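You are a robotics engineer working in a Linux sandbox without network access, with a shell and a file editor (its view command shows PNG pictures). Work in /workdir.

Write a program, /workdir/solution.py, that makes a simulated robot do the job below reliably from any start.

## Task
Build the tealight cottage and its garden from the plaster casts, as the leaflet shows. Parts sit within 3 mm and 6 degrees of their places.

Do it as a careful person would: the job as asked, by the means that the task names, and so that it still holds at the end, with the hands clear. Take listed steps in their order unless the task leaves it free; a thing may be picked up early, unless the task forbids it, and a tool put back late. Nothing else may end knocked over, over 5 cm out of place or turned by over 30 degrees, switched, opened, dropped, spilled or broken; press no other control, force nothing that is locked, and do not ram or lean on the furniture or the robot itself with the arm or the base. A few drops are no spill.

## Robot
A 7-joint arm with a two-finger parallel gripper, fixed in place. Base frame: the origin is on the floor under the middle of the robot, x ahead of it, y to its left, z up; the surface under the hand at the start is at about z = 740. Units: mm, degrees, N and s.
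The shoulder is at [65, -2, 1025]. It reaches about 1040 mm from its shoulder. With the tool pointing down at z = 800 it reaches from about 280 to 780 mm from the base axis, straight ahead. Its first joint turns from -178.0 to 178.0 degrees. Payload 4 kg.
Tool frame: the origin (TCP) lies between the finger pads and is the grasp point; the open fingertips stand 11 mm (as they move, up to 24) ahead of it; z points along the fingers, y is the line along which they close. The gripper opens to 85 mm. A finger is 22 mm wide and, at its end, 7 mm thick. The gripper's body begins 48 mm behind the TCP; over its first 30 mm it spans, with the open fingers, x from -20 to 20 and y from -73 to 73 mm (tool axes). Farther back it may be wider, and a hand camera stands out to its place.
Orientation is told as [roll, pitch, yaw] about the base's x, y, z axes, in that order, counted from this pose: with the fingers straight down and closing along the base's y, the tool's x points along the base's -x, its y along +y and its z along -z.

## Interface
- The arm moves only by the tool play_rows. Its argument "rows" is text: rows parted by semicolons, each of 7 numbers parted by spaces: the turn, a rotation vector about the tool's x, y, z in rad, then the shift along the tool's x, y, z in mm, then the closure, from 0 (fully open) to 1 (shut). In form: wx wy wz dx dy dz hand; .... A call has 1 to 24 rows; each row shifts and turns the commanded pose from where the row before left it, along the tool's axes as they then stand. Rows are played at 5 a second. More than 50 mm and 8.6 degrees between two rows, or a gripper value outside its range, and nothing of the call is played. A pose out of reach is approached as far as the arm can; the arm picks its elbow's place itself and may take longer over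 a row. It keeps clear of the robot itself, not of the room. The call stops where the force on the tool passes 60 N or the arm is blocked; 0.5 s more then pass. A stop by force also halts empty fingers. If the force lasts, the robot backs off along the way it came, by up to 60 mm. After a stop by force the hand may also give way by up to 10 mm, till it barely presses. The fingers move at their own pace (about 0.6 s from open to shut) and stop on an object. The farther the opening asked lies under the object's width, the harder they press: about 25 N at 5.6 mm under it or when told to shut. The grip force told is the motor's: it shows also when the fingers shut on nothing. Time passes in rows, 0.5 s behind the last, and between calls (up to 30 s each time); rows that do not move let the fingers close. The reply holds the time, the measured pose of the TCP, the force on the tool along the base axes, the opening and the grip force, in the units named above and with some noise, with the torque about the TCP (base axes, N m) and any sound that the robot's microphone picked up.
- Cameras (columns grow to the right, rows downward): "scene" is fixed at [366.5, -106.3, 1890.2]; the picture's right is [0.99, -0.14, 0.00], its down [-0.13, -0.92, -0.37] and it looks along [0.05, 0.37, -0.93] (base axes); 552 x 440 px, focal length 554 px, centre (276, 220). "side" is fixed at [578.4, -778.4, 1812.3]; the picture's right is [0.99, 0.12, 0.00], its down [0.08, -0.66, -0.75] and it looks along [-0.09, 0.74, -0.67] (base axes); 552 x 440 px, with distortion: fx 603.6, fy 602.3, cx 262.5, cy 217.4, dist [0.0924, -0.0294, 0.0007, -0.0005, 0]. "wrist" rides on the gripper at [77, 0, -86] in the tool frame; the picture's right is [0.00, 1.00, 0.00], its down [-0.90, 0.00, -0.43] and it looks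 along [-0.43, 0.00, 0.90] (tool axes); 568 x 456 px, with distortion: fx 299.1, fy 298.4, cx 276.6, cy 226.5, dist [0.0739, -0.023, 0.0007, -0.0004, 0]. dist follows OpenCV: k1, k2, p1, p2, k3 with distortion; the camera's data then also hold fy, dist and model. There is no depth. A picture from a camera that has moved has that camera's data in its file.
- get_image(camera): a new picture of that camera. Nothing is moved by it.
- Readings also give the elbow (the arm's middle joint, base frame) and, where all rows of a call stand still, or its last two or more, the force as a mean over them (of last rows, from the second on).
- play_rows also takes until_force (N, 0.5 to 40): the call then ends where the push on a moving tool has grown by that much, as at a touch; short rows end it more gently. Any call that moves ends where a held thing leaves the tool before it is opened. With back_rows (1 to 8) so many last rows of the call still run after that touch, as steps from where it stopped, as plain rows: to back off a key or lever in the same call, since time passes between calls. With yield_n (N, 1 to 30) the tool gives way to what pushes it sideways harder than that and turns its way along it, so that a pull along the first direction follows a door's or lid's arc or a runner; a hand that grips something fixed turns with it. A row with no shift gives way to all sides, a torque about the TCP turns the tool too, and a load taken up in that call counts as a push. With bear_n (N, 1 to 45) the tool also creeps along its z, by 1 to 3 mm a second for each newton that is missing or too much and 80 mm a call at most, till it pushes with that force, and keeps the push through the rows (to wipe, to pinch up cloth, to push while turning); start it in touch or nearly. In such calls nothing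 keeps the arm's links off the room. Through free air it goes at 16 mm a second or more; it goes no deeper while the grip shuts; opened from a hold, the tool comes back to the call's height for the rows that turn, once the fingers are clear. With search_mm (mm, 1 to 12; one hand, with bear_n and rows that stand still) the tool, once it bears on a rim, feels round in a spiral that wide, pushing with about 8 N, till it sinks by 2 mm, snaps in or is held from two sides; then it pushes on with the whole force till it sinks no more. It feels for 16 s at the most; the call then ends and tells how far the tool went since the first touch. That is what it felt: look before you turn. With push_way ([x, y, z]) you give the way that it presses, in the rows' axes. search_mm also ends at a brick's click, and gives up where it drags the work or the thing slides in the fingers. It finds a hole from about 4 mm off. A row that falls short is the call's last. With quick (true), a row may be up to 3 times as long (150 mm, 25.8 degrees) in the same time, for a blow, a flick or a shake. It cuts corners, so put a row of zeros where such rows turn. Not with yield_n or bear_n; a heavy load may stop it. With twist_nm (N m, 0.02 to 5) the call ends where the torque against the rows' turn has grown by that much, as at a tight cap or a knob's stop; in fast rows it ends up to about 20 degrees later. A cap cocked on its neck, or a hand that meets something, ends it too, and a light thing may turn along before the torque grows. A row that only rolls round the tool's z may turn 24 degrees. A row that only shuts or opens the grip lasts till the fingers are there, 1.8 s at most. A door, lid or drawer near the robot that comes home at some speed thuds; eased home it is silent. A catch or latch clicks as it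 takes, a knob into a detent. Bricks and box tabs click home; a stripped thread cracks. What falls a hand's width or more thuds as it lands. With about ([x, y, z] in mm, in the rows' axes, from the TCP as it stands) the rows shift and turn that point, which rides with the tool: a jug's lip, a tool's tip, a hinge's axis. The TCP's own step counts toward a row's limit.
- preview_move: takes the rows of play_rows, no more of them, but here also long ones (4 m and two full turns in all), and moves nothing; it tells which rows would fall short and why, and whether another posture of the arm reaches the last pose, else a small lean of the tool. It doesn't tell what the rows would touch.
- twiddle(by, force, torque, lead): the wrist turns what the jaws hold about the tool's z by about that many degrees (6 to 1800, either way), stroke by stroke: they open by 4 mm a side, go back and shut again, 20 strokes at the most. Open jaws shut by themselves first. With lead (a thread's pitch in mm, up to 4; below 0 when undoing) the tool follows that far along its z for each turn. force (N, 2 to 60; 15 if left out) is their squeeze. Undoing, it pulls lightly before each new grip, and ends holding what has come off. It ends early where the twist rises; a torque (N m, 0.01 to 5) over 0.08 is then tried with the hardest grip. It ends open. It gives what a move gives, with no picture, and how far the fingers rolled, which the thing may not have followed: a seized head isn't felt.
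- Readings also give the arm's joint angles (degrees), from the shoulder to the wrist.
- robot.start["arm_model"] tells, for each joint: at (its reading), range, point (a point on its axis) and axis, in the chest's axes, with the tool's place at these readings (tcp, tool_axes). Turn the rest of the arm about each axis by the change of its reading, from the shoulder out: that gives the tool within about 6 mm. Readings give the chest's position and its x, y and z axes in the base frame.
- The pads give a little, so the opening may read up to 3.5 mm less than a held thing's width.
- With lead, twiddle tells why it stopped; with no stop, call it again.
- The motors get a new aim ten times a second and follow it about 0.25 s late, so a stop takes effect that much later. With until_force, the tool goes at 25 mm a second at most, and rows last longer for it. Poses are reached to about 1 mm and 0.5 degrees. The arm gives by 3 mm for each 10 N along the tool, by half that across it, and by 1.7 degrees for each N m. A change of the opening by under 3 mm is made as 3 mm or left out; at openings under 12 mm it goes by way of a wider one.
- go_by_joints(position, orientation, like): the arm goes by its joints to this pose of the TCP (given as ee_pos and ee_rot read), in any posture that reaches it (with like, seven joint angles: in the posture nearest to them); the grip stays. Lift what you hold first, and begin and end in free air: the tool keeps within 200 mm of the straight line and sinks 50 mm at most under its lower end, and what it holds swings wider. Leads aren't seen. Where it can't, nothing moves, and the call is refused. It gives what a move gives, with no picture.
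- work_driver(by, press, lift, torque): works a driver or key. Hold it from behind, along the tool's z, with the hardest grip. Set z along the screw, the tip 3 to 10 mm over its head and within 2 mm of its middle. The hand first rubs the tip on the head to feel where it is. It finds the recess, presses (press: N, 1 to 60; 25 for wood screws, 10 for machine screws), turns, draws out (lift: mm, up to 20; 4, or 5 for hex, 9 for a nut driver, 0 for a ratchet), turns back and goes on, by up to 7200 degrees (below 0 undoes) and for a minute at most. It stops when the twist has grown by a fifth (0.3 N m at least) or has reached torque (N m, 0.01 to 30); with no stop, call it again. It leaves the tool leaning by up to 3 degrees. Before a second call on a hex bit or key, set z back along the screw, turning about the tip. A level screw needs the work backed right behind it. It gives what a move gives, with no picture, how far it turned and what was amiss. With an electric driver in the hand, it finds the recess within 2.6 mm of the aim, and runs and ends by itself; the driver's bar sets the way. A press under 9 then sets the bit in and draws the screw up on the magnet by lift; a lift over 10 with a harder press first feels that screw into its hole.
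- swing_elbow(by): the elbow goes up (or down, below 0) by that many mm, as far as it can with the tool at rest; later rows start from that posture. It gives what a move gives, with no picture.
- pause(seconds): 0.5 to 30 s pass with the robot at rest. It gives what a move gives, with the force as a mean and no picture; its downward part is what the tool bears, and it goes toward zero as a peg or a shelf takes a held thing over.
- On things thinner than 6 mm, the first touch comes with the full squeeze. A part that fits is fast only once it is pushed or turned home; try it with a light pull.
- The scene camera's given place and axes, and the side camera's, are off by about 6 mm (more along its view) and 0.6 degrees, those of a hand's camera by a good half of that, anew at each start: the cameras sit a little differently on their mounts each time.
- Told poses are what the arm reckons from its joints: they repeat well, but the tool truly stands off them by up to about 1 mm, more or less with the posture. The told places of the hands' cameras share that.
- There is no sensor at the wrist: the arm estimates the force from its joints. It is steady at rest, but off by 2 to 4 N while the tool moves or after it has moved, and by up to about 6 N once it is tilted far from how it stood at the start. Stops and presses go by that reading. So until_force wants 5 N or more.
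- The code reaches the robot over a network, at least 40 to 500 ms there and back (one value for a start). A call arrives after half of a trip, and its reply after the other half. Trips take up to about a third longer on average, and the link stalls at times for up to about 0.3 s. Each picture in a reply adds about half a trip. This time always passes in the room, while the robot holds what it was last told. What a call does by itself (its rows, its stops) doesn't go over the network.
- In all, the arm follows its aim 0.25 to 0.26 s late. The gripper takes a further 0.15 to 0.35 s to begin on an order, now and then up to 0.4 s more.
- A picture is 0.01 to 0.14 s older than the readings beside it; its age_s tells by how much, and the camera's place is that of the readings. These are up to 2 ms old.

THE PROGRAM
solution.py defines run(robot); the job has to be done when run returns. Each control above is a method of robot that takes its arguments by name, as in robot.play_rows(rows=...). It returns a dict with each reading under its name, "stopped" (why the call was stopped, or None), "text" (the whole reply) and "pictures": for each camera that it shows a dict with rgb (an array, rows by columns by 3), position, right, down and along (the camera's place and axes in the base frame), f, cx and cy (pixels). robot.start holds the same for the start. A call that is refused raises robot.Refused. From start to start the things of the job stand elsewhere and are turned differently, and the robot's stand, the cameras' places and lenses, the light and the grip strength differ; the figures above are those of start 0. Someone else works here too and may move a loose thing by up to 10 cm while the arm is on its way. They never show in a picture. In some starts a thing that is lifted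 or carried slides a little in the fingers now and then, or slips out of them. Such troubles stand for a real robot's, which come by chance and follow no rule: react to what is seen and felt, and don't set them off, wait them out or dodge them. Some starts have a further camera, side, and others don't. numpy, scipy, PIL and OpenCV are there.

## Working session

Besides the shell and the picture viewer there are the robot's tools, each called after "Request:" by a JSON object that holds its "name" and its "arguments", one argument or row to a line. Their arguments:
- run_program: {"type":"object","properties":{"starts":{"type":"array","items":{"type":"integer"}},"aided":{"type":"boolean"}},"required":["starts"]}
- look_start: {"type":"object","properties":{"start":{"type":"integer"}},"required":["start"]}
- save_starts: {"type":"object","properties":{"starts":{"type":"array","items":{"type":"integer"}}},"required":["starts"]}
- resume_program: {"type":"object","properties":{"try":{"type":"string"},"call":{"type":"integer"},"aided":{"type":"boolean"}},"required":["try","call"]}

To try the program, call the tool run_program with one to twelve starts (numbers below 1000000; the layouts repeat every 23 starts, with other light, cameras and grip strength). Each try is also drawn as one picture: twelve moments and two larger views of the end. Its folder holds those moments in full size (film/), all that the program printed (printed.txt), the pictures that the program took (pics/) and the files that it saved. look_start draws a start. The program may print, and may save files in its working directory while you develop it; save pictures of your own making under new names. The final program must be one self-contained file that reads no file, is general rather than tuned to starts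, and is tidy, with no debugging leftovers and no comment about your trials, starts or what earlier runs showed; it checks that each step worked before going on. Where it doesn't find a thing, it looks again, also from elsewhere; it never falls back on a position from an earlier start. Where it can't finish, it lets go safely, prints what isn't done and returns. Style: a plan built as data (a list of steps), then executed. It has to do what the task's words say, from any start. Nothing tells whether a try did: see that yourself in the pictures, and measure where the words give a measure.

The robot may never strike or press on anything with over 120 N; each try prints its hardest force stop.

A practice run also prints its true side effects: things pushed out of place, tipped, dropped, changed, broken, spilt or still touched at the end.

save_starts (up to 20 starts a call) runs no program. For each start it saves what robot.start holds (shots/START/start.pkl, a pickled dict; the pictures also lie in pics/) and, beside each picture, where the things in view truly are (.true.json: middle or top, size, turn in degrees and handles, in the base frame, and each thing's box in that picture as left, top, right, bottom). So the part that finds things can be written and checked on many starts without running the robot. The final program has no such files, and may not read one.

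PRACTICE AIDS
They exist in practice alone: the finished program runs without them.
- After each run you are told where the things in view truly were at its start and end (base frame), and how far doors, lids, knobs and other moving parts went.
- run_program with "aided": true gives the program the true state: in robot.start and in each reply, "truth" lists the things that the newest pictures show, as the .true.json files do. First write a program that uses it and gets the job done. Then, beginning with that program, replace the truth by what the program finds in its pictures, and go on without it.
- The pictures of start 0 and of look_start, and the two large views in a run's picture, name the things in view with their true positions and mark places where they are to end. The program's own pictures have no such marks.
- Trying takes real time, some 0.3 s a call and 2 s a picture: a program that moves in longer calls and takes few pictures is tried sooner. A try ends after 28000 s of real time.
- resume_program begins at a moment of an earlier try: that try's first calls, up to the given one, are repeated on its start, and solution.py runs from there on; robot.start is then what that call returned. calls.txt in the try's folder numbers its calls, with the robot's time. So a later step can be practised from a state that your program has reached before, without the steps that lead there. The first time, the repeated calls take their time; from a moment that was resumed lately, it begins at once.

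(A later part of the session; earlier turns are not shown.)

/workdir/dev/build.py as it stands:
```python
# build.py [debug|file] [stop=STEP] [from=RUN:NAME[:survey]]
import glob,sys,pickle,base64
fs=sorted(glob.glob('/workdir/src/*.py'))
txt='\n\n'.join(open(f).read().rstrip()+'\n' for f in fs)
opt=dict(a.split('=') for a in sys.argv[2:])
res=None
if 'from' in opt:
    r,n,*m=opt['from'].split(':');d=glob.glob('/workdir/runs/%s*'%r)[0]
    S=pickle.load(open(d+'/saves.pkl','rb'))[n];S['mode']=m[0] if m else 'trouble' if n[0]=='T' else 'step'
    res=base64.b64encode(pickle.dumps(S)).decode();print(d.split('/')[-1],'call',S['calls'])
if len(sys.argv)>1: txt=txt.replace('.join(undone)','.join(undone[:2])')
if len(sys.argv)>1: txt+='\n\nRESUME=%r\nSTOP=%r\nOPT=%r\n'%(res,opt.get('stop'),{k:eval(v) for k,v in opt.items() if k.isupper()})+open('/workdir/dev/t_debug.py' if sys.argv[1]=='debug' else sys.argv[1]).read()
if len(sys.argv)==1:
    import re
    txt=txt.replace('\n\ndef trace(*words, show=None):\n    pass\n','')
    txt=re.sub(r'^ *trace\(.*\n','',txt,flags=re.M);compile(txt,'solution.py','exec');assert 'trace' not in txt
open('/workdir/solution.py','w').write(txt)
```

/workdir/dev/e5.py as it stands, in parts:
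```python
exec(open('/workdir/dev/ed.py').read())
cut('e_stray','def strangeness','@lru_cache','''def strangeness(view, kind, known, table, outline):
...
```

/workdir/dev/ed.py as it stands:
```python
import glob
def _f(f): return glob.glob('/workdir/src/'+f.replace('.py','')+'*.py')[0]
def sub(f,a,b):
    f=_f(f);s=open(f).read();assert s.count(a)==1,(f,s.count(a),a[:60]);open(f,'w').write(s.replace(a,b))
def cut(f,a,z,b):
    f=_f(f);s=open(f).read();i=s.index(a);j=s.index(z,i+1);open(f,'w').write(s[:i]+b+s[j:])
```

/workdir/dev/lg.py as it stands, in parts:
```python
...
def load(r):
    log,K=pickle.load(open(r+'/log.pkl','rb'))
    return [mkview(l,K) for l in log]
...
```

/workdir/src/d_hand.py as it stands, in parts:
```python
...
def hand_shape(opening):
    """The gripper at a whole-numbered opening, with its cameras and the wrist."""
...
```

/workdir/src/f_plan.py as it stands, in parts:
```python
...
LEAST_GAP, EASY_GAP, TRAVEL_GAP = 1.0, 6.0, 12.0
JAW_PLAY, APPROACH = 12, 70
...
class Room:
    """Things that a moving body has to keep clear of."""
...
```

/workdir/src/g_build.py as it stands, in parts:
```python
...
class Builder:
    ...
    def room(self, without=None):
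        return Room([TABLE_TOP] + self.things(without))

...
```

```bash
cd /workdir && cat src/f_plan.py; sed -n 82,125p src/e_find.py
```

```text
# ---------------------------------------------------------------- choosing grasps and ways

LEAST_GAP, EASY_GAP, TRAVEL_GAP = 1.0, 6.0, 12.0
JAW_PLAY, APPROACH = 12, 70
STEEPEST = 62
CRUSH_COST = 2.2
PUSHES = (40.0, 80.0)
SURROUNDINGS = np.array([spin((0, 0, angle)) @ (35, 0, 0) for angle in range(0, 360, 45)])
TABLE_TOP = Thing(None, np.eye(4), Shape([box(4000, 4000, (0, TABLE))]))


def blocks(shape, T):
    return [(apply(T, s.points), s.planes[:, :3] @ T[:3, :3].T, s.ways @ T[:3, :3].T) for s in shape.material]


def separation(a, b, sweep, enough):
    """At least how far apart two convex blocks stay while the first one is swept along."""
    def along(axes):
        pa, pb, moved = a[0] @ axes.T, b[0] @ axes.T, axes @ sweep
        return np.maximum(pb.min(0) - pa.max(0) - np.maximum(moved, 0), pa.min(0) + np.minimum(moved, 0) - pb.max(0)).max()

    apart = along(np.vstack([a[1], b[1]]))
    if apart < enough:
        axes = np.cross(np.vstack([a[2], unit(sweep)])[:, None], np.vstack([a[2], b[2]])).reshape(-1, 3)
        apart = max(apart, along(unit(np.vstack([axes, b[0].mean(0) - a[0].mean(0)]))))
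    return apart


class Room:
    """Things that a moving body has to keep clear of."""

    def __init__(self, things):
        self.things = things
        self.blocks = [block for thing in things for block in blocks(*thing.body)]
        self.low = np.array([block[0].min(0) for block in self.blocks])
        self.high = np.array([block[0].max(0) for block in self.blocks])

    def gap(self, shape, T, sweep=STILL, enough=EASY_GAP):
        least = enough
        for block in blocks(shape, T):
            low, high = block[0].min(0) + np.minimum(sweep, 0), block[0].max(0) + np.maximum(sweep, 0)
            for k in np.flatnonzero(((self.low < high + least) & (self.high > low - least)).all(axis=1)):
                least = min(least, separation(block, self.blocks[k], sweep, least))
                if least < LEAST_GAP:
                    return least
        return least

    @cached_property
    def feet(self):
        """The things' outlines as seen from above."""
        return [cv2.convexHull(apply(t.T, t.shape.corners)[:, :2].astype(np.float32)) for t in self.things if t is not TABLE_TOP]

    def hides(self, tool, points):
        """The share of some points that the hand camera can't see from a pose of the tool."""
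        eye = apply(tool, CAMERA_MOUNT[:3, 3])
        return np.any([t.shape.hides(apply(inv(t.T), eye), apply(inv(t.T), points)) for t in self.things], axis=0).mean()


class Grasp:
    """The tool's pose in a part's frame, the part's width there, and the middle of the contact (tool frame)."""

    def __init__(self, kind, tool, width, contact, cost=0.0):
        self.kind, self.tool, self.width, self.contact, self.cost = kind, tool, width, contact, cost
        self.opening = int(min(width + JAW_PLAY, WIDEST))

    @cached_property
    def fits(self):
        """Whether the hand gets round the part without touching it."""
        part = Room([Thing(self.kind, np.eye(4))])
        return all(part.gap(hand_shape(o), self.tool, -80 * self.tool[:3, 2], 2.0) >= LEAST_GAP
                   for o in (self.opening, int(self.width + 4)))


@lru_cache(maxsize=None)
def grasps(kind):
    """Many ways to lay the pads on a part; those with a small or lopsided contact cost more."""
    found = []
    for grip in kind.grips:
        if grip.width > WIDEST - 6:
            continue
        closing, plane = np.eye(3)[grip.axis], np.delete(np.eye(3), grip.axis, axis=0)
        face, pad, family = np.float32(grip.face), pad_outline(grip.width), []
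        between = (kind.shape.centre + grip.off) * closing
        for angle, (rank, spot), deep, aside in itertools.product(
                np.radians(np.arange(0, 360, 10)), enumerate(grip.spots), (1, 2.5, 4, 5.5, 7.5, 10, 14), (0, -4, 4, -8, 8)):
            ahead, across = np.array([np.sin(angle), np.cos(angle)]), np.array([np.cos(angle), -np.sin(angle)])
            origin = spot + ahead * (deep - fingertips(grip.width)) + across * aside
            area, overlap = cv2.intersectConvexConvex(np.float32(origin + pad @ [across, ahead]), face)
            if area > 10:
                family.append((min(area, 380), origin, ahead @ plane, overlap.reshape(-1, 2).mean(0),
                               0.25 * rank + 0.02 * abs(aside) + 0.01 * abs(deep - 9)))
        most = max(member[0] for member in family)
        for (area, origin, z, middle, cost), side in itertools.product(family, (1, -1)):
            if area > grip.least * most:
                tool = pose(between + origin @ plane, np.array([np.cross(side * closing, z), side * closing, z]).T)
                found.append(Grasp(kind, tool, grip.width, apply(inv(tool), between + middle @ plane),
                                   grip.cost + cost + 3 * (1 - area / most) ** 1.5))
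    return found


class Station:
    """Where a part is taken or left: its poses there (any will do), the way it is drawn out, and what stands around.

    The tool may lean by about `easy_lean` degrees before that costs much. At the end of the arm's
    reach, the part itself may be tipped toward the robot by one of `tips`, about its point `pivot`;
    the open hand then also has to clear the part as it `stands`.
    """

    def __init__(self, arm, room, poses, lift, easy_lean, tips=(), pivot=STILL, stands=None):
        self.arm, self.room, self.lift, self.easy_lean, self.stands = arm, room, lift, easy_lean, stands
        outward = (poses[0][:3, 3] - arm.shoulder) * (1, 1, 0)
        tips = [0, *tips] if np.linalg.norm(outward) > arm.upper + arm.fore - 60 and len(poses) <= 4 else [0]
        self.poses = np.array([about(apply(T, pivot), tip * np.cross(unit(outward), UP)) @ T for tip in tips for T in poses])
        self.costs = np.repeat([tip and 0.8 + 0.25 * tip for tip in tips], len(poses))

    def estimate(self, options):
        """Costs by reach, lean, turn and squeeze alone, for each of some grasps (rows) and each of the poses (columns)."""
        T = self.poses[None] @ np.array([grasp.tool for grasp in options])[:, None]
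        widths = np.array([int(grasp.width) for grasp in options])
        leaning = np.degrees(np.arccos(np.clip(-T[..., 2, 2], -1, 1)))
        free = leaning < STEEPEST
        for width in set(widths):
            some, corners = free & (widths == width)[:, None], hand_shape(width).corners
            lowest = (T[some][:, 2, :3] @ corners[ConvexHull(corners).vertices].T).min(1) + T[some][:, 2, 3]
            free[some] = lowest > TABLE + LEAST_GAP
        T, costs = T[free], np.where(free, self.costs + (leaning / self.easy_lean) ** 2, np.inf)
        turning = np.linalg.norm(T[:, :3, :3] - self.arm.pose[:3, :3], axis=(1, 2))
        backed = T.copy()
        backed[:, :2, 3] -= APPROACH * T[:, :2, 2]
        slack = self.arm.posture([shift(*self.lift) @ T, backed]).slack.min(0)
        costs[free] += np.where(slack > 5, self.arm.strain(T) + np.minimum(turning / 2, 0.15), np.inf)
        return costs + [[CRUSH_COST * self.arm.may_crush(grasp.width)] for grasp in options]

    def choose(self, grasp, estimates, limit=np.inf):
        """The cheapest pose at which the hand has room with this grasp, and its cost."""
        best = (limit, None)
        for k in np.argsort(estimates):
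            if estimates[k] >= best[0]:
                break
            T = self.poses[k] @ grasp.tool
            gap = self.room.gap(hand_shape(int(grasp.width)), T, self.lift)
            if gap >= LEAST_GAP:
                gap = self.room.gap(hand_shape(grasp.opening), T, -APPROACH * T[:3, 2], gap)
            if gap >= LEAST_GAP and self.costs[k] and self.stands:
                gap = min(gap, 3 * Room([self.stands]).gap(hand_shape(grasp.opening), T, -APPROACH * T[:3, 2], 2.0) - 2 * LEAST_GAP)
            if gap >= LEAST_GAP:
                middle = apply(self.poses[k], grasp.kind.shape.centre) + 0.2 * self.lift
                blind = self.room.hides(T, [middle]) + self.room.hides(T, middle + SURROUNDINGS)
                cost = estimates[k] + 1.2 * (1 - gap / EASY_GAP) ** 2 + 1.5 * blind
                if cost < best[0]:
                    best = (cost, self.poses[k])
        return best

    def suit(self, grasp):
        return self.choose(grasp, self.estimate([grasp])[0])


Move = namedtuple("Move", "cost grasp source target")


def best_move(kind, source, target, limit):
    """The cheapest grasp that serves at both stations, or None if all cost more than the limit."""
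    options = grasps(kind)
    here, there = source.estimate(options), target.estimate(options)
    bounds = here.min(1) + there.min(1) + [grasp.cost for grasp in options]
    best = None
    for n in np.argsort(bounds):
        grasp = options[n]
        if bounds[n] >= limit - 0.1:
            break
        end_cost, end = target.choose(grasp, there[n], limit - grasp.cost - here[n].min())
        start_cost, start = source.choose(grasp, here[n], limit - grasp.cost - end_cost) if end is not None else (0, None)
        if start is not None and grasp.fits:
            limit = grasp.cost + start_cost + end_cost
            best = Move(limit, grasp, start, end)
    return best


def best_push(arm, thing, room, outline):
    """The first and last pose of a level stroke with the shut fingers that brings a part toward open space, or None.

    Far out, the tool leans so that the fingers get behind the part and can draw it near.
    """
    hand, part, options = hand_shape(0), Room([thing]), []
    neighbours = Room([other for other in room.things if other is not TABLE_TOP and other.kind is not RACK])
    outward = (thing.centre - arm.shoulder) * (1, 1, 0)
    sine = np.clip((np.linalg.norm(outward) + 55 - arm.upper - arm.fore) / arm.wrist, 0, 0.8)
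    leaning = turn(*np.degrees(np.arcsin(sine)) * np.cross(unit(outward), UP))
    for angle, length in itertools.product(range(0, 360, 10), PUSHES):
        way = spin((0, 0, angle))[:, 0]
        pushed = Thing(thing.kind, shift(*length * way) @ thing.T)
        if cv2.pointPolygonTest(outline, pushed.centre[:2].tolist(), True) < thing.shape.radius + 30:
            continue
        if room.gap(thing.shape, shift(*5 * way + 3 * UP) @ thing.T, length * way) < -1.5:
            continue
        radius = arm.polar(pushed.T)[1]
        cost = abs(radius - 520) / 100 + max(radius - 740, 0) / 15 + length / 80 - neighbours.gap(*pushed.body, enough=20) / 5
        for twist, height in itertools.product(range(0, 360, 90), (0, 8)):
            tip = thing.centre + (height - 2 + 8 * sine) * UP
            over = shift(*tip) @ leaning @ turn(z=angle + twist) @ pose(rotation=TOOL_DOWN) @ shift(z=-fingertips(0))
            retreat = -80 * over[:3, 2]
            back = next(far for far in itertools.count(10, 3) if part.gap(hand, shift(*-far * way) @ over, retreat) > 3)
            start, end = shift(*-back * way) @ over, shift(*(length - back) * way) @ over
            meets = part.gap(hand, start, 10 * way) < LEAST_GAP
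            if meets and all(room.gap(hand, start, sweep) > LEAST_GAP for sweep in (retreat, length * way)):
                options.append((cost + arm.strain([start, end]).max() + height / 20 + back / 30, (start, end)))
    cost, stroke = min(options, key=lambda option: option[0], default=(np.inf, None))
    return stroke if np.isfinite(cost) else None


def clear_way(path, bodies, room, margin):
    """Whether bodies that ride on the tool keep a margin all along a path."""
    return all(room.gap(shape, a @ T, b[:3, 3] - a[:3, 3], margin) >= margin
               for a, b in zip(path, path[1:] + path[-1:]) for shape, T in bodies)


def route(arm, goal, bodies, room, pace):
    """The lowest way from the tool's pose to a goal: up, round the robot, and down.

    A long way also stays above any loose thing, which may have been moved since it was seen.
    """
    start = arm.pose
    if np.linalg.norm((goal - start)[:2, 3]) > 60:
        room = Room(room.things + [Thing(None, shift(z=LOOSE_HEIGHT - TRAVEL_GAP / 2), TABLE_TOP.shape)])
    for level in min(start[2, 3], goal[2, 3]) + np.r_[0:120:20, 120:400:35]:
        a, b = (arm.within_reach(shift(z=level - T[2, 3]) @ T) if level > T[2, 3] else T for T in (start, goal))
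        arc = [arm.within_reach(T) for T in arm.arc(a, b, arm.roll, pace)]
        if clear_way([a] + arc, bodies, room, TRAVEL_GAP):
            return line(start, a, 30 * pace) + arc + line(arc[-1], goal, 30 * pace)
    raise Trouble("there is no clear way")

class Chart:
    """Pictures laid flat on the table. In each layer, 1 is covered by something, -1 bare and 0 unknown."""

    def __init__(self, views, table):
        reach = np.vstack([view.eye[:2] + 1.1 * (view.eye[2] - TABLE) * np.array([[-1], [1]]) for view in views])
        self.origin = reach.min(0)
        cells = np.stack(np.meshgrid(*(np.arange(a, b, CELL) for a, b in zip(self.origin, reach.max(0)))), axis=-1)
        points = np.dstack([cells, np.full(cells.shape[:2], TABLE)])
        self.eyes, self.layers, self.tints = [view.eye for view in views], [], []
        self.bare = np.zeros(cells.shape[:2], bool)
        for view in views:
            pixels = view.project(points)
            tint = view.sample(tints(view.rgb) - table.astype(np.float32), pixels)
            seen = view.within(pixels, 2) & (view.sample(hand_mask(view).astype(np.uint8), pixels) == 0)
            bare = without_specks(seen & is_table(tint), 300 / CELL ** 2)
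            tint[..., 2] -= np.median(tint[bare, 2]) if bare.any() else 0
            self.layers.append(np.where(bare, -1, seen).astype(np.int8))
            self.tints.append(tint.astype(np.float16))
            self.bare |= seen & ~grown(without_specks(seen & ~bare, 80 / CELL ** 2), 1)
        self.top = cv2.convexHull(np.argwhere(cv2.erode(self.bare.astype(np.uint8), np.ones((7, 7))))[:, ::-1])[:, 0]
        inside = paint(np.zeros(self.bare.shape, np.uint8), [self.top], 1)
        for layer in self.layers:
            layer *= inside.astype(np.int8)

    def cells(self, xy):
        return (np.asarray(xy)[..., :2] - self.origin) / CELL

    def shadow(self, k, shape, T):
        return [self.cells(cast_on_table(self.eyes[k], apply(T, s.points))) for s in shape.material]

    def explain(self, thing):
        """Takes a thing's outline out of each layer."""
        for k, layer in enumerate(self.layers):
            mask = paint(np.zeros(layer.shape, np.uint8), self.shadow(k, *thing.body), 1)
            layer[grown(mask, 2) & (layer > 0)] = 0
        foot = paint(np.zeros(self.bare.shape, np.uint8), [self.cells(apply(thing.T, thing.shape.corners))], 1)
        self.bare |= grown(foot, 3)

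    def blobs(self):
        """The patches of table that no picture shows bare, the largest first, as lists of cells."""
        covered = ((np.array(self.layers) > 0).any(axis=0) & ~self.bare).astype(np.uint8)
        count, labels = cv2.connectedComponents(cv2.morphologyEx(covered, cv2.MORPH_OPEN, np.ones((3, 3))), connectivity=4)
        cells = np.argwhere(labels)
```

```bash
cd /workdir && python3 - <<'E'
exec(open('dev/ed.py').read())
sub('f_plan','''            T = self.poses[k] @ grasp.tool
            gap = self.room.gap(hand_shape(int(grasp.width)), T, self.lift)
            if gap >= LEAST_GAP:
                gap = self.room.gap(hand_shape(grasp.opening), T, -APPROACH * T[:3, 2], gap)
            if gap >= LEAST_GAP and self.costs[k] and self.stands:
                gap = min(gap, 3 * Room([self.stands]).gap(hand_shape(grasp.opening), T, -APPROACH * T[:3, 2], 2.0) - 2 * LEAST_GAP)
''','''            T = self.poses[k] @ grasp.tool
            approach = (hand_shape(grasp.opening), T, -APPROACH * T[:3, 2])
            gap = self.room.gap(hand_shape(int(grasp.width)), T, self.lift)
            if gap >= LEAST_GAP:
                gap = self.room.gap(*approach, gap)
            if gap >= LEAST_GAP and self.costs[k] and self.stands:
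                gap = min(gap, 3 * Room([self.stands]).gap(*approach, 2.0) - 2 * LEAST_GAP)
''')
E
python3 dev/build.py && python3 dev/lint.py; python3 dev/build.py debug FLIP=1
```

```text
unused local __init__ layer
attrs never read set()
lines 2289 longest 130 over 130: 0
```

Request:
{"name": "run_program", "arguments": {
  "starts": [49,1,109,22,5,57]
}}

```text
start 49: the program ran to its end; ended at 1028 s after 525 calls; force stops 0; side effects: ct side0 broken; picture: runs/047_start49/film.png
truly, at the start (base frame, mm): garden base middle [476.0, 466.0, 748.0], turned -44.0 degrees; battery tealight middle [857.0, 176.0, 757.0], turned 168.0 degrees; corner post middle [74.0, 611.0, 776.0], turned -146.0 degrees; corner post middle [344.0, 281.0, 776.0], turned 151.0 degrees; corner post middle [257.0, 378.0, 776.0], turned -31.0 degrees; corner post middle [214.0, 703.0, 776.0], turned 115.0 degrees; picket fence middle [182.0, 455.0, 764.0], turned -48.0 degrees; picket fence middle [212.0, 481.0, 764.0], turned -48.0 degrees; side wall middle [242.0, 508.0, 776.0], turned -48.0 degrees; side wall middle [272.0, 535.0, 776.0], turned -48.0 degrees; door wall middle [302.0, 561.0, 776.0], turned -48.0 degrees; window wall middle [332.0, 588.0, 776.0], turned -48.0 degrees; cottage gable middle [324.0, 743.0, 770.0], turned 87.0 degrees; roof slab middle [639.0, 271.0, 754.0], turned 163.0 degrees; chimney pot middle [444.0, 235.0, 752.0], turned -47.0 degrees; potted fir middle [375.0, 383.0, 769.0], turned 21.0 degrees
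truly, at the end (base frame, mm): garden base middle [476.0, 466.0, 748.0], turned -44.0 degrees; battery tealight middle [492.0, 482.0, 767.0], turned 171.0 degrees; corner post middle [549.0, 472.0, 783.0], turned 136.0 degrees; corner post middle [435.0, 492.0, 783.0], turned -44.0 degrees; corner post middle [505.0, 426.0, 783.0], turned 46.0 degrees; corner post middle [479.0, 539.0, 783.0], turned -133.0 degrees; picket fence middle [182.0, 455.0, 764.0], turned -48.0 degrees; picket fence middle [212.0, 481.0, 764.0], turned -48.0 degrees; side wall middle [-1058.0, -11667.0, -59972.0], turned -48.0 degrees; side wall middle [457.0, 516.0, 784.0], turned 47.0 degrees; door wall middle [302.0, 561.0, 776.0], turned -48.0 degrees; window wall middle [514.0, 506.0, 784.0], turned -44.0 degrees; cottage gable middle [324.0, 743.0, 770.0], turned 87.0 degrees; roof slab middle [639.0, 271.0, 754.0], turned 163.0 degrees; chimney pot middle [444.0, 235.0, 752.0], turned -47.0 degrees; potted fir middle [375.0, 383.0, 769.0], turned 21.0 degrees
left wall: it has shifted in the fingers.
right wall: the side wall is not where it was.
Looking again: no side wall in sight.
Looking again: no side wall in sight.
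Looking again: no side wall in sight.
Stopping: the right wall could not be set.
Not done: right wall, door wall.
built 7 N 35.0 presses 7

start 1: the program ran to its end; ended at 2308 s after 1215 calls; force stops 0; side effects: none; picture: runs/047_start1/film.png
truly, at the start (base frame, mm): garden base middle [417.0, 394.0, 748.0], turned -124.0 degrees; battery tealight middle [297.0, 272.0, 757.0], turned 37.0 degrees; corner post middle [24.0, 613.0, 776.0], turned 125.0 degrees; corner post middle [361.0, 574.0, 776.0], turned -137.0 degrees; corner post middle [279.0, 322.0, 776.0], turned 62.0 degrees; corner post middle [122.0, 636.0, 776.0], turned 146.0 degrees; picket fence middle [180.0, 392.0, 764.0], turned -45.0 degrees; picket fence middle [209.0, 421.0, 764.0], turned -45.0 degrees; side wall middle [237.0, 449.0, 776.0], turned -45.0 degrees; side wall middle [265.0, 477.0, 776.0], turned -45.0 degrees; door wall middle [293.0, 506.0, 776.0], turned -45.0 degrees; window wall middle [322.0, 534.0, 776.0], turned -45.0 degrees; cottage gable middle [116.0, 529.0, 770.0], turned 85.0 degrees; roof slab middle [458.0, 134.0, 754.0], turned 137.0 degrees; chimney pot middle [629.0, 159.0, 752.0], turned 159.0 degrees; potted fir middle [672.0, 33.0, 769.0], turned 102.0 degrees
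truly, at the end (base frame, mm): garden base middle [417.0, 394.0, 748.0], turned -124.0 degrees; battery tealight middle [436.0, 382.0, 767.0], turned 34.0 degrees; corner post middle [489.0, 403.0, 783.0], turned 146.0 degrees; corner post middle [382.0, 359.0, 783.0], turned -34.0 degrees; corner post middle [436.0, 323.0, 783.0], turned 57.0 degrees; corner post middle [436.0, 439.0, 783.0], turned -124.0 degrees; picket fence middle [180.0, 392.0, 764.0], turned -45.0 degrees; picket fence middle [209.0, 421.0, 764.0], turned -45.0 degrees; side wall middle [409.0, 341.0, 784.0], turned -33.0 degrees; side wall middle [463.0, 421.0, 784.0], turned -34.0 degrees; door wall middle [409.0, 399.0, 784.0], turned -124.0 degrees; window wall middle [462.0, 364.0, 784.0], turned -124.0 degrees; cottage gable middle [462.0, 421.0, 842.0], turned 56.0 degrees; roof slab middle [562.0, 134.0, 751.0], turned 111.0 degrees; chimney pot middle [629.0, 159.0, 752.0], turned 159.0 degrees; potted fir middle [672.0, 33.0, 769.0], turned 102.0 degrees
right gable: flipped.
right gable: no grasp suits it.
ridge: flipped.
front slab: flipped.
front slab: the slab is not where it was.
front slab: no grasp suits it.
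front slab: the slab is not where it was.
front slab: no grasp suits it.
front slab: the slab is not where it was.
front slab: no grasp suits it.
front slab: no grasp suits it.
Stopping: the front slab could not be set.
Not done: front slab, left chimney pot.
built 13 N 34.7 presses 14

start 109: the program ran to its end; ended at 2316 s after 1112 calls; force stops 0; side effects: none; picture: runs/047_start109/film.png
truly, at the start (base frame, mm): garden base middle [452.0, 225.0, 748.0], turned -133.0 degrees; battery tealight middle [669.0, 271.0, 757.0], turned -16.0 degrees; corner post middle [286.0, 450.0, 776.0], turned -14.0 degrees; corner post middle [519.0, 355.0, 776.0], turned -107.0 degrees; corner post middle [600.0, 305.0, 776.0], turned -88.0 degrees; corner post middle [504.0, 482.0, 776.0], turned -29.0 degrees; picket fence middle [282.0, 289.0, 764.0], turned -43.0 degrees; picket fence middle [309.0, 318.0, 764.0], turned -43.0 degrees; side wall middle [336.0, 348.0, 776.0], turned -43.0 degrees; side wall middle [363.0, 377.0, 776.0], turned -43.0 degrees; door wall middle [391.0, 406.0, 776.0], turned -43.0 degrees; window wall middle [418.0, 435.0, 776.0], turned -43.0 degrees; cottage gable middle [233.0, 259.0, 770.0], turned 44.0 degrees; roof slab middle [563.0, 21.0, 754.0], turned 105.0 degrees; chimney pot middle [776.0, 3.0, 752.0], turned 89.0 degrees; potted fir middle [653.0, -88.0, 769.0], turned -14.0 degrees
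truly, at the end (base frame, mm): garden base middle [452.0, 225.0, 748.0], turned -133.0 degrees; battery tealight middle [469.0, 209.0, 767.0], turned -14.0 degrees; corner post middle [459.0, 152.0, 783.0], turned 47.0 degrees; corner post middle [412.0, 196.0, 783.0], turned -43.0 degrees; corner post middle [478.0, 266.0, 783.0], turned -133.0 degrees; corner post middle [525.0, 222.0, 783.0], turned 137.0 degrees; picket fence middle [282.0, 289.0, 764.0], turned -43.0 degrees; picket fence middle [309.0, 318.0, 764.0], turned -43.0 degrees; side wall middle [435.0, 174.0, 784.0], turned -43.0 degrees; side wall middle [502.0, 244.0, 784.0], turned -44.0 degrees; door wall middle [445.0, 231.0, 784.0], turned -133.0 degrees; window wall middle [491.0, 187.0, 784.0], turned -133.0 degrees; cottage gable middle [436.0, 175.0, 842.0], turned -133.0 degrees; roof slab middle [294.0, 503.0, 751.0], turned 139.0 degrees; chimney pot middle [776.0, 3.0, 752.0], turned 89.0 degrees; potted fir middle [653.0, -88.0, 769.0], turned -14.0 degrees
right gable: flipped.
right gable: no grasp suits it.
ridge: flipped.
front slab: flipped.
front slab: the slab is not where it was.
front slab: no grasp suits it.
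front slab: the slab is not where it was.
front slab: no grasp suits it.
front slab: no grasp suits it.
front slab: no grasp suits it.
front slab: the slab is not where it was.
Stopping: the front slab could not be set.
Not done: front slab, left chimney pot.
built 13 N 34.2 presses 13

start 22: the program ran to its end; ended at 2756 s after 1178 calls; force stops 0; side effects: none; picture: runs/047_start22/film.png
truly, at the start (base frame, mm): garden base middle [441.0, 295.0, 748.0], turned -70.0 degrees; battery tealight middle [599.0, 168.0, 757.0], turned 50.0 degrees; corner post middle [487.0, 544.0, 776.0], turned -12.0 degrees; corner post middle [150.0, 698.0, 776.0], turned -22.0 degrees; corner post middle [466.0, 501.0, 776.0], turned -65.0 degrees; corner post middle [166.0, 535.0, 776.0], turned 173.0 degrees; picket fence middle [184.0, 346.0, 764.0], turned -40.0 degrees; picket fence middle [210.0, 376.0, 764.0], turned -40.0 degrees; side wall middle [236.0, 407.0, 776.0], turned -40.0 degrees; side wall middle [262.0, 437.0, 776.0], turned -40.0 degrees; door wall middle [288.0, 468.0, 776.0], turned -40.0 degrees; window wall middle [314.0, 498.0, 776.0], turned -40.0 degrees; cottage gable middle [68.0, 509.0, 770.0], turned 131.0 degrees; roof slab middle [710.0, -68.0, 754.0], turned -139.0 degrees; chimney pot middle [865.0, 94.0, 752.0], turned 148.0 degrees; potted fir middle [637.0, -28.0, 769.0], turned 102.0 degrees
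truly, at the end (base frame, mm): garden base middle [441.0, 295.0, 748.0], turned -70.0 degrees; battery tealight middle [464.0, 303.0, 767.0], turned 63.0 degrees; corner post middle [510.0, 269.0, 783.0], turned 110.0 degrees; corner post middle [477.0, 359.0, 783.0], turned -160.0 degrees; corner post middle [449.0, 247.0, 783.0], turned 20.0 degrees; corner post middle [417.0, 337.0, 783.0], turned -69.0 degrees; picket fence middle [184.0, 346.0, 764.0], turned -40.0 degrees; picket fence middle [210.0, 376.0, 764.0], turned -40.0 degrees; side wall middle [479.0, 258.0, 784.0], turned -160.0 degrees; side wall middle [447.0, 349.0, 784.0], turned 20.0 degrees; door wall middle [433.0, 292.0, 784.0], turned -70.0 degrees; window wall middle [494.0, 314.0, 784.0], turned -70.0 degrees; cottage gable middle [479.0, 258.0, 842.0], turned 110.0 degrees; roof slab middle [495.0, 314.0, 842.0], turned 110.0 degrees; chimney pot middle [865.0, 94.0, 752.0], turned 148.0 degrees; potted fir middle [637.0, -28.0, 769.0], turned 102.0 degrees
window wall: it has shifted in the fingers.
right gable: flipped.
right gable: no grasp suits it.
ridge: flipped.
front slab: flipped.
front slab: the slab is not where it was.
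front slab: no grasp suits it.
front slab: the slab is not where it was.
front slab: no grasp suits it.
front slab: no grasp suits it.
front slab: no grasp suits it.
front slab: the slab is not where it was.
Stopping: the front slab could not be set.
Not done: front slab, left chimney pot.
built 13 N 33.3 presses 13

start 5: the program ran to its end; ended at 2558 s after 1286 calls; force stops 0; side effects: none; picture: runs/047_start5/film.png
truly, at the start (base frame, mm): garden base middle [544.0, 471.0, 748.0], turned -36.0 degrees; battery tealight middle [758.0, 384.0, 757.0], turned 90.0 degrees; corner post middle [93.0, 611.0, 776.0], turned -170.0 degrees; corner post middle [297.0, 367.0, 776.0], turned 122.0 degrees; corner post middle [214.0, 571.0, 776.0], turned 39.0 degrees; corner post middle [116.0, 518.0, 776.0], turned -162.0 degrees; picket fence middle [272.0, 455.0, 764.0], turned -36.0 degrees; picket fence middle [295.0, 487.0, 764.0], turned -36.0 degrees; side wall middle [319.0, 520.0, 776.0], turned -36.0 degrees; side wall middle [343.0, 552.0, 776.0], turned -36.0 degrees; door wall middle [366.0, 584.0, 776.0], turned -36.0 degrees; window wall middle [390.0, 617.0, 776.0], turned -36.0 degrees; cottage gable middle [189.0, 659.0, 770.0], turned -34.0 degrees; roof slab middle [592.0, 166.0, 754.0], turned 61.0 degrees; chimney pot middle [676.0, 21.0, 752.0], turned 71.0 degrees; potted fir middle [904.0, 287.0, 769.0], turned -36.0 degrees
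truly, at the end (base frame, mm): garden base middle [544.0, 471.0, 748.0], turned -36.0 degrees; battery tealight middle [558.0, 489.0, 767.0], turned 83.0 degrees; corner post middle [538.0, 544.0, 783.0], turned -126.0 degrees; corner post middle [577.0, 435.0, 783.0], turned 54.0 degrees; corner post middle [500.0, 492.0, 783.0], turned -36.0 degrees; corner post middle [615.0, 487.0, 783.0], turned 143.0 degrees; picket fence middle [272.0, 455.0, 764.0], turned -36.0 degrees; picket fence middle [295.0, 487.0, 764.0], turned -36.0 degrees; side wall middle [596.0, 461.0, 784.0], turned -127.0 degrees; side wall middle [519.0, 518.0, 784.0], turned 53.0 degrees; door wall middle [538.0, 464.0, 784.0], turned -37.0 degrees; window wall middle [577.0, 516.0, 784.0], turned 143.0 degrees; cottage gable middle [519.0, 518.0, 842.0], turned -36.0 degrees; roof slab middle [577.0, 517.0, 842.0], turned 144.0 degrees; chimney pot middle [676.0, 21.0, 752.0], turned 71.0 degrees; potted fir middle [904.0, 287.0, 769.0], turned -36.0 degrees
right gable: flipped.
right gable: no grasp suits it.
ridge: flipped.
Looking again: no chimney pot in sight.
front slab: flipped.
front slab: the slab is not where it was.
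Looking again: no chimney pot in sight.
front slab: no grasp suits it.
front slab: the slab is not where it was.
Looking again: no chimney pot in sight.
front slab: no grasp suits it.
front slab: the slab is not where it was.
front slab: no grasp suits it.
front slab: no grasp suits it.
Stopping: the front slab could not be set.
Not done: front slab, left chimney pot.
built 13 N 24.6 presses 15

start 57: the program ran to its end; ended at 2332 s after 1045 calls; force stops 0; side effects: none; picture: runs/047_start57/film.png
truly, at the start (base frame, mm): garden base middle [427.0, 324.0, 748.0], turned 149.0 degrees; battery tealight middle [747.0, 104.0, 757.0], turned 111.0 degrees; corner post middle [400.0, 597.0, 776.0], turned -130.0 degrees; corner post middle [501.0, 456.0, 776.0], turned 0.0 degrees; corner post middle [259.0, 648.0, 776.0], turned -175.0 degrees; corner post middle [518.0, 551.0, 776.0], turned 61.0 degrees; picket fence middle [204.0, 432.0, 764.0], turned -49.0 degrees; picket fence middle [235.0, 458.0, 764.0], turned -49.0 degrees; side wall middle [265.0, 484.0, 776.0], turned -49.0 degrees; side wall middle [295.0, 510.0, 776.0], turned -49.0 degrees; door wall middle [326.0, 536.0, 776.0], turned -49.0 degrees; window wall middle [356.0, 562.0, 776.0], turned -49.0 degrees; cottage gable middle [106.0, 695.0, 770.0], turned -173.0 degrees; roof slab middle [517.0, 111.0, 754.0], turned -69.0 degrees; chimney pot middle [637.0, -6.0, 752.0], turned 110.0 degrees; potted fir middle [676.0, 330.0, 769.0], turned -35.0 degrees
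truly, at the end (base frame, mm): garden base middle [427.0, 324.0, 748.0], turned 149.0 degrees; battery tealight middle [415.0, 305.0, 767.0], turned 110.0 degrees; corner post middle [357.0, 301.0, 783.0], turned -31.0 degrees; corner post middle [473.0, 307.0, 783.0], turned 149.0 degrees; corner post middle [390.0, 356.0, 783.0], turned -121.0 degrees; corner post middle [440.0, 252.0, 783.0], turned 60.0 degrees; picket fence middle [204.0, 432.0, 764.0], turned -49.0 degrees; picket fence middle [235.0, 458.0, 764.0], turned -49.0 degrees; side wall middle [374.0, 329.0, 784.0], turned -120.0 degrees; side wall middle [456.0, 280.0, 784.0], turned -121.0 degrees; door wall middle [432.0, 331.0, 784.0], turned -31.0 degrees; window wall middle [399.0, 277.0, 784.0], turned -30.0 degrees; cottage gable middle [457.0, 280.0, 842.0], turned 150.0 degrees; roof slab middle [517.0, 111.0, 754.0], turned -69.0 degrees; chimney pot middle [637.0, -6.0, 752.0], turned 110.0 degrees; potted fir middle [676.0, 330.0, 769.0], turned -35.0 degrees
right gable: flipped.
right gable: no grasp suits it.
ridge: flipped.
ridge: the ridge is not where it was.
ridge: no grasp suits it.
ridge: the ridge is not where it was.
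ridge: no grasp suits it.
ridge: no grasp suits it.
ridge: no grasp suits it.
ridge: no grasp suits it.
Stopping: the ridge could not be set.
Not done: ridge, back slab.
built 11 N 23.3 presses 11
```

```bash
cd /workdir; cat dev/gr.py; python3 dev/gr.py 047; grep -n "STEP left wall" -A40 runs/047_start49/trace.txt | cut -c1-200
```

```text
import pickle,sys,glob
for d in sorted(glob.glob('/workdir/runs/%s*'%sys.argv[1])):
    C=pickle.load(open(d+'/calls.pkl','rb'));out=[];last=None
    for i,(n,k,r) in enumerate(C[:-1]):
        if n!='play_rows': continue
        o=round(85*(1-float(k['rows'].split()[-1])),1)
        if last is not None and o<last and 0.1<o<7 and 'opening' in C[i+1][2]: out.append('%.1f:%.1f'%(o,C[i+1][2]['finger_force']))
        if last is not None and o>14>last: out.append('|')
        last=o
    print(d.split('/')[-1],' '.join(out).replace('| | ','| ').replace('| | ','| '))
047_start1 | 6.5:0.1 6.5:1.0 3.3:35.2 | 6.5:2.8 6.7:0.2 6.6:2.5 6.8:3.3 6.9:0.0 6.8:0.0 6.8:0.1 6.7:2.0 6.8:3.0 3.3:36.0 | 6.5:2.6 6.7:3.1 6.9:4.4 3.3:35.7 | 6.5:0.5 3.3:34.2 | | |
047_start109 | 6.5:0.9 3.3:18.9 | 6.5:1.0 3.3:34.7 | 6.5:1.8 6.7:2.4 6.9:0.0 6.8:0.0 6.7:0.1 6.6:1.8 6.8:0.1 6.7:0.1 6.6:0.4 6.5:1.6 3.3:37.6 | 6.5:2.1 6.7:2.8 6.9:0.0 6.8:0.1 6.7:2.6 6.8:3.6 6.9:1.6 3.3:17.9 | | |
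047_start22 | 6.5:2.5 6.7:1.7 3.3:37.4 | 6.5:1.1 3.3:34.1 | 6.5:0.0 6.5:0.8 3.3:22.8 | 6.5:0.6 3.3:33.2 | 6.5:0.2 6.5:1.5 3.3:33.1 | | |
047_start49 | 6.5:2.9 6.7:4.0 6.9:0.0 6.8:0.1 6.7:2.3 6.8:3.7 6.9:3.4 3.3:35.8 | 6.5:3.6 6.7:0.0 6.6:2.6 6.8:2.4 6.9:2.3 6.9:0.0 6.8:0.1 6.7:0.1 6.6:0.0 3.3:21.8 | 6.5:1.6 3.3:21.2 |
047_start5 | 6.5:0.9 3.3:16.6 | 6.5:0.1 3.3:17.3 | 6.5:0.1 3.3:17.9 | 6.5:0.1 3.3:23.9 | | |
047_start57 | 6.5:0.5 3.3:17.5 | 6.5:0.5 3.3:17.1 | 6.5:0.2 3.3:27.1 | 6.5:0.6 3.3:19.0 | | |
158:STEP left wall @254
159-[60/67] pin side wall 0.88 [35.] [ 0.5  0.3 -0.   0.  -0.  -0. ]
160-grasp True 0.7 6.85 lean 0 0 tips 0 0
161-[61/68] between 0.87 [ 0.17  0.07  0.02 -0.01  0.    0.01] [-0.5  -0.26 -0.34 -0.01 -0.07  0.19]
162-SOUND @316 heard: crash
163-opening 8.1 21.8 [ 0.8  1.1 -1. ]
164-[62/69] hold 0.29 [0.26 0.08 0.1 ] [0. 0. 0.] [ 0.    0.2  -0.    0.01 -0.01  0.05]
165-UNSTEADY
166-[63/70] hold 0.28 [0.24 0.19 0.02] [0. 0. 0.] [ 0.01 -0.14 -0.01 -0.    0.   -0.06]
167-down [-0.09  0.02 -2.29] [ 1.1  0.7 -0.6]
168-[64/71] pin side wall 0.88 [35.] [ 0.3 -0.   0.  -0.  -0.  -0.1]
169-grasp True 0.7 6.85 lean 0 0 tips 0 0
170-[65/72] between 0.89 [ 0.17  0.09  0.02  0.   -0.    0.08] [ 0.25 -0.11  0.41  0.05  0.26 -0.24]
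171-opening 6.9 21.2 [0.9 0.8 0.9]
172-[66/73] hold 0.91 [1.22] [0. 0. 0.] [-0.06  0.15  0.01  0.06  0.03 -0.05]
173-[67/74] hold 0.82 [1.07 1.05 0.91] [0. 0. 0.] [-0.02  0.17 -0.01  0.02  0.   -0.09]
174-base 0.92 [0.16 0.64 0.03 0.05 0.01 0.01]
175-[68/74] guide front left post 0 [-0.26 -0.    0.  ]
176-[69/74] guide back left post 0 [-0.05 -0.07  0.  ]
177-miss [-0.62  0.11 14.15] [-0.08  0.03  0.17] stray 0.64
178-[70/75] hold 0.79 [0.93 0.91 0.85] [0. 0. 0.] [ 0.01  0.14 -0.    0.02 -0.01 -0.06]
179-base 0.9 [-0.08 -0.09 -0.13  0.02  0.01  0.  ]
180-[71/75] guide front left post 0 [-0.2  0.   0. ]
181-[72/75] guide back left post 0 [-0.07 -0.02  0.  ]
182-miss [-0.07  0.17 -0.04] [-0.01  0.46 -0.26] stray 0.24
183-pressed - [-0.3  1.1 -0.3] [ 0.04 -0.15  0.96] depth 56
184-base 0.88 [-0.22 -0.13 -0.01  0.   -0.03 -0.02]
185-[73/76] verify left wall 0.94 [ 0.04 -0.03  0.09  0.02 -0.03  0.49] [29.]
186-STEP right wall @349
187-[74/77] pin side wall 0.44 [-1.] [ 0.1 -0.1  0.  -0.  -0.   0.2]
188-[75/77] pin side wall 0.47 [1.] [ 2.4 -0.1 -0.   0.  -0.  -0. ]
189-[76/78] pin side wall 0.3 [-25.] [ 0.1 -0.1 -0.  -0.  -0.   0.2]
190-[77/78] pin side wall 0.33 [-20.] [ 0.2  1.  -0.  -0.   0.  -2.3]
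191-elbow 26 4
192-[78/79] pin side wall 0.23 [-56.] [ 0.1 -0.1 -0.  -0.  -0.   0.2]
193-[79/79] pin side wall 0.25 [-51.] [ 2.7 -0.2  0.   0.  -0.  -0. ]
194-[80/80] pin side wall 0.25 [-68.] [ 0.  -0.1 -0.   0.  -0.   0.3]
195-[81/80] pin side wall 0.27 [-65.] [ 2.7 -0.2  0.   0.  -0.  -0. ]
196-TROUBLE the side wall is not where it was T0 @358
197-base 0.98 [-0.05 -0.06  0.25  0.03  0.01  0.02]
198-elbow 11 5
```

```bash
cd /workdir && python3 - <<'E'
import pickle
C=pickle.load(open('runs/047_start49/calls.pkl','rb'))
for i in range(256,320):
    n,k,r=C[i]
    if n=='play_rows':
        o=round(85*(1-float(k['rows'].split()[-1])),2)
        print(i+1,len(k['rows'].split(';')),o,'op',r['opening'],'F',r['finger_force'],r['ee_pos'],r['ft_force'],round(r['clock'],1), 'CRASH' if 'crash' in r['text'] else '')
    else: print(i+1,n)
E
ls dev; cat dev/gr2.py 2>/dev/null
```

```text
257 1 18.02 op 17.9 F 0.1 [241.5, 508.1, 843.7] [1.4, 0.5, 1.0] 496.4 
258 12 18.02 op 17.9 F 0.0 [241.4, 508.1, 808.3] [1.0, 0.9, -0.9] 499.6 
259 get_image
260 1 9.86 op 9.9 F 0.0 [241.5, 508.2, 808.6] [1.0, 0.9, -0.8] 501.5 
261 1 9.86 op 9.9 F 0.1 [241.4, 508.2, 808.6] [1.0, 0.9, -0.9] 502.5 
262 1 6.54 op 7.1 F 4.5 [241.5, 508.2, 808.6] [1.0, 1.0, -0.9] 504.0 
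263 1 6.54 op 7.1 F 3.6 [241.5, 508.2, 808.6] [1.0, 0.9, -0.8] 505.0 
264 1 9.86 op 9.7 F 0.0 [241.4, 508.2, 808.6] [0.9, 0.9, -0.8] 506.5 
265 1 9.86 op 9.7 F 0.0 [241.4, 508.2, 808.6] [0.9, 0.9, -0.8] 507.5 
266 1 6.71 op 7.1 F 0.0 [241.4, 508.2, 808.6] [0.9, 0.8, -1.0] 509.1 
267 1 6.71 op 7.1 F 0.0 [241.5, 508.2, 808.6] [0.9, 0.9, -1.0] 510.1 
268 1 9.86 op 8.7 F 0.0 [241.5, 508.2, 808.6] [0.8, 1.0, -1.0] 511.9 
269 1 9.86 op 8.7 F 0.2 [241.5, 508.2, 808.6] [1.1, 0.9, -1.0] 512.9 
270 1 6.63 op 7.1 F 2.5 [241.4, 508.2, 808.6] [1.0, 0.9, -0.9] 514.6 
271 1 6.63 op 6.9 F 2.6 [241.4, 508.2, 808.6] [1.0, 1.0, -0.9] 515.6 
272 1 9.86 op 9.9 F 0.0 [241.4, 508.2, 808.6] [0.9, 0.9, -0.9] 517.0 
273 1 9.86 op 9.9 F 0.0 [241.4, 508.2, 808.6] [0.9, 0.9, -1.0] 518.0 
274 1 6.8 op 6.9 F 2.9 [241.4, 508.2, 808.6] [1.0, 0.9, -0.9] 519.8 
275 1 6.8 op 6.9 F 2.4 [241.4, 508.2, 808.6] [1.0, 0.8, -1.0] 520.9 
276 1 9.86 op 9.9 F 0.1 [241.4, 508.2, 808.6] [1.0, 0.9, -0.8] 522.5 
277 1 9.86 op 9.9 F 0.1 [241.4, 508.2, 808.6] [1.0, 0.9, -1.0] 523.5 
278 1 6.88 op 6.9 F 2.8 [241.4, 508.3, 808.6] [0.8, 1.2, -0.9] 525.1 
279 1 6.88 op 6.9 F 2.3 [241.4, 508.2, 808.6] [1.0, 1.3, -0.9] 526.2 
280 1 9.86 op 9.7 F 0.1 [241.4, 508.2, 808.6] [1.0, 1.2, -0.9] 527.8 
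281 1 9.86 op 9.7 F 0.0 [241.4, 508.2, 808.6] [1.1, 1.2, -0.9] 528.7 
282 1 7.05 op 6.9 F 2.9 [241.4, 508.2, 808.6] [0.9, 1.1, -0.9] 530.5 
283 1 7.05 op 6.9 F 3.7 [241.4, 508.2, 808.6] [1.0, 1.1, -1.0] 531.5 
284 1 9.86 op 9.7 F 0.1 [241.4, 508.2, 808.6] [1.1, 1.2, -1.0] 533.0 
285 1 9.86 op 9.7 F 0.0 [241.4, 508.2, 808.6] [0.9, 1.2, -1.0] 534.0 
286 1 7.22 op 8.1 F 0.1 [241.4, 508.2, 808.6] [1.0, 1.3, -1.1] 535.6 
287 1 7.22 op 8.1 F 0.1 [241.4, 508.2, 808.6] [0.9, 1.3, -1.1] 536.6 
288 1 9.86 op 8.1 F 0.1 [241.4, 508.2, 808.6] [0.9, 1.3, -1.0] 537.6 
289 1 9.86 op 8.1 F 0.1 [241.4, 508.2, 808.6] [1.0, 1.2, -0.9] 538.6 
290 1 7.14 op 8.1 F 0.1 [241.4, 508.2, 808.6] [0.9, 1.3, -1.0] 539.6 
291 1 7.14 op 8.1 F 0.0 [241.4, 508.2, 808.6] [0.9, 1.1, -1.0] 540.5 
292 1 9.86 op 8.1 F 0.0 [241.4, 508.2, 808.6] [0.9, 1.3, -1.1] 541.6 
293 1 9.86 op 8.1 F 0.0 [241.4, 508.2, 808.6] [0.9, 1.3, -1.0] 542.5 
294 1 7.05 op 8.1 F 0.1 [241.4, 508.2, 808.6] [0.9, 1.2, -0.9] 543.5 
295 1 7.05 op 8.1 F 0.1 [241.4, 508.2, 808.6] [0.9, 1.3, -0.9] 544.6 
296 1 9.86 op 8.1 F 0.1 [241.4, 508.2, 808.6] [0.9, 1.2, -0.9] 545.6 
297 1 9.86 op 8.1 F 0.0 [241.4, 508.2, 808.6] [0.8, 1.3, -0.9] 546.5 
298 1 6.97 op 8.1 F 0.2 [241.4, 508.2, 808.6] [0.8, 1.2, -1.0] 547.5 
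299 1 6.97 op 8.1 F 0.0 [241.4, 508.2, 808.6] [0.9, 1.2, -1.0] 548.5 
300 1 9.86 op 8.1 F 0.1 [241.4, 508.2, 808.6] [0.8, 1.3, -1.0] 549.5 
301 1 9.86 op 8.1 F 0.0 [241.4, 508.2, 808.6] [1.0, 1.2, -0.9] 550.5 
302 1 6.88 op 8.1 F 0.1 [241.4, 508.2, 808.6] [0.9, 1.2, -0.9] 551.5 
303 1 6.88 op 8.1 F 0.0 [241.4, 508.2, 808.6] [0.9, 1.1, -0.9] 552.4 
304 1 9.86 op 8.1 F 0.0 [241.4, 508.2, 808.6] [0.9, 1.2, -1.0] 553.5 
305 1 9.86 op 8.1 F 0.0 [241.4, 508.2, 808.6] [1.0, 1.2, -0.9] 554.5 
306 1 6.8 op 8.1 F 0.0 [241.4, 508.2, 808.6] [0.9, 1.1, -1.0] 555.5 
307 1 6.8 op 8.1 F 0.1 [241.4, 508.2, 808.6] [0.8, 1.2, -1.0] 556.5 
308 1 9.86 op 8.1 F 0.1 [241.4, 508.2, 808.6] [0.7, 1.1, -0.9] 557.4 
309 1 9.86 op 8.1 F 0.1 [241.4, 508.2, 808.6] [0.7, 1.3, -1.1] 558.4 
310 1 6.71 op 8.1 F 0.0 [241.4, 508.2, 808.6] [0.8, 1.2, -1.0] 559.5 
311 1 6.71 op 8.1 F 0.1 [241.4, 508.2, 808.6] [0.8, 1.3, -0.9] 560.4 
312 1 9.86 op 8.1 F 0.0 [241.4, 508.2, 808.6] [0.7, 1.2, -0.9] 561.4 
313 1 9.86 op 8.1 F 0.0 [241.4, 508.2, 808.6] [0.7, 1.3, -0.9] 562.4 
314 1 6.63 op 8.1 F 0.0 [241.4, 508.2, 808.6] [0.9, 1.3, -0.9] 563.4 
315 1 6.63 op 8.1 F 0.0 [241.4, 508.2, 808.6] [0.7, 1.2, -0.9] 564.4 
316 1 3.32 op 8.7 F 41.3 [241.4, 508.3, 808.6] [0.6, 1.3, -0.7] 566.0 CRASH
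317 1 3.32 op 8.1 F 21.8 [241.4, 508.3, 808.3] [0.8, 1.1, -1.0] 567.2 
318 9 3.32 op 8.1 F 22.2 [241.5, 507.7, 838.1] [-0.7, 1.4, -1.5] 569.8 
319 get_image
320 3 3.32 op 8.1 F 21.6 [241.1, 509.1, 836.8] [-0.2, 0.3, -0.5] 572.1 
build.py
cache_fallen_0_0.pkl
cache_fallen_0_1.pkl
cache_fallen_0_2.pkl
cache_fallen_0_3.pkl
cache_fallen_1_0.pkl
cache_fallen_1_1.pkl
cache_fallen_1_2.pkl
cache_fallen_1_3.pkl
cache_fallen_2_0.pkl
cache_fallen_2_1.pkl
cache_fallen_2_2.pkl
cache_fallen_2_3.pkl
cache_fallen_3_0.pkl
cache_fallen_3_1.pkl
cache_fallen_3_2.pkl
cache_fallen_3_3.pkl
cache_fallen_4_0.pkl
cache_fallen_4_1.pkl
cache_fallen_4_2.pkl
cache_fallen_4_3.pkl
cache_fallen_5_0.pkl
cache_fallen_5_1.pkl
cache_fallen_5_2.pkl
cache_fallen_5_3.pkl
cache_fallen_6_0.pkl
cache_fallen_6_1.pkl
cache_fallen_6_2.pkl
cache_fallen_7_0.pkl
cache_fallen_7_1.pkl
cache_fallen_7_2.pkl
cache_fallen_7_3.pkl
cache_fallen_8_0.pkl
cache_fallen_8_1.pkl
cache_fallen_8_2.pkl
cache_fallen_9_0.pkl
cache_fallen_9_1.pkl
cache_fallen_9_2.pkl
cache_fallen_9_3.pkl
cache_fallen_x_0.pkl
cache_fallen_x_1.pkl
cal0.py
cal1.py
cal2.py
cal3.py
cl.py
clean_037.py
clean_047.py
clean_before_stray.py
corr0.pkl
corr4.pkl
e1.py
e2.py
e3.py
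e4.py
e5.py
ed.py
eps.py
ev.sh
fall.py
fall.sh
fplan.py
geo.py
good_027.py
good_034.py
gr.py
hand0.py
last_debug.py
leaf.py
lg.py
lib.py
lint.py
mont.py
mv.py
off.py
posts.pkl
posts.py
posts2.py
posts3.py
q1.py
q2.py
q3.py
q4.py
q5.py
q6.py
rec.sh
rk.py
rk2.py
rk3.py
s1.py
s2.py
s3.py
s4.py
s5.py
s6.py
sh.py
show.py
slipouts.py
src_037
src_before_stray
t_debug.py
t_fine.py
t_fine2.py
t_survey.py
t_x.py
tr.sh
x1.py
x10.py
x11.py
x12.py
x13.py
x14.py
x15.py
x16.py
x2.py
x20.py
x21.py
x22.py
x23.py
x24.py
x25.py
x3.py
x4.py
x5.py
x6.py
x7.py
x8.py
x9.py
```

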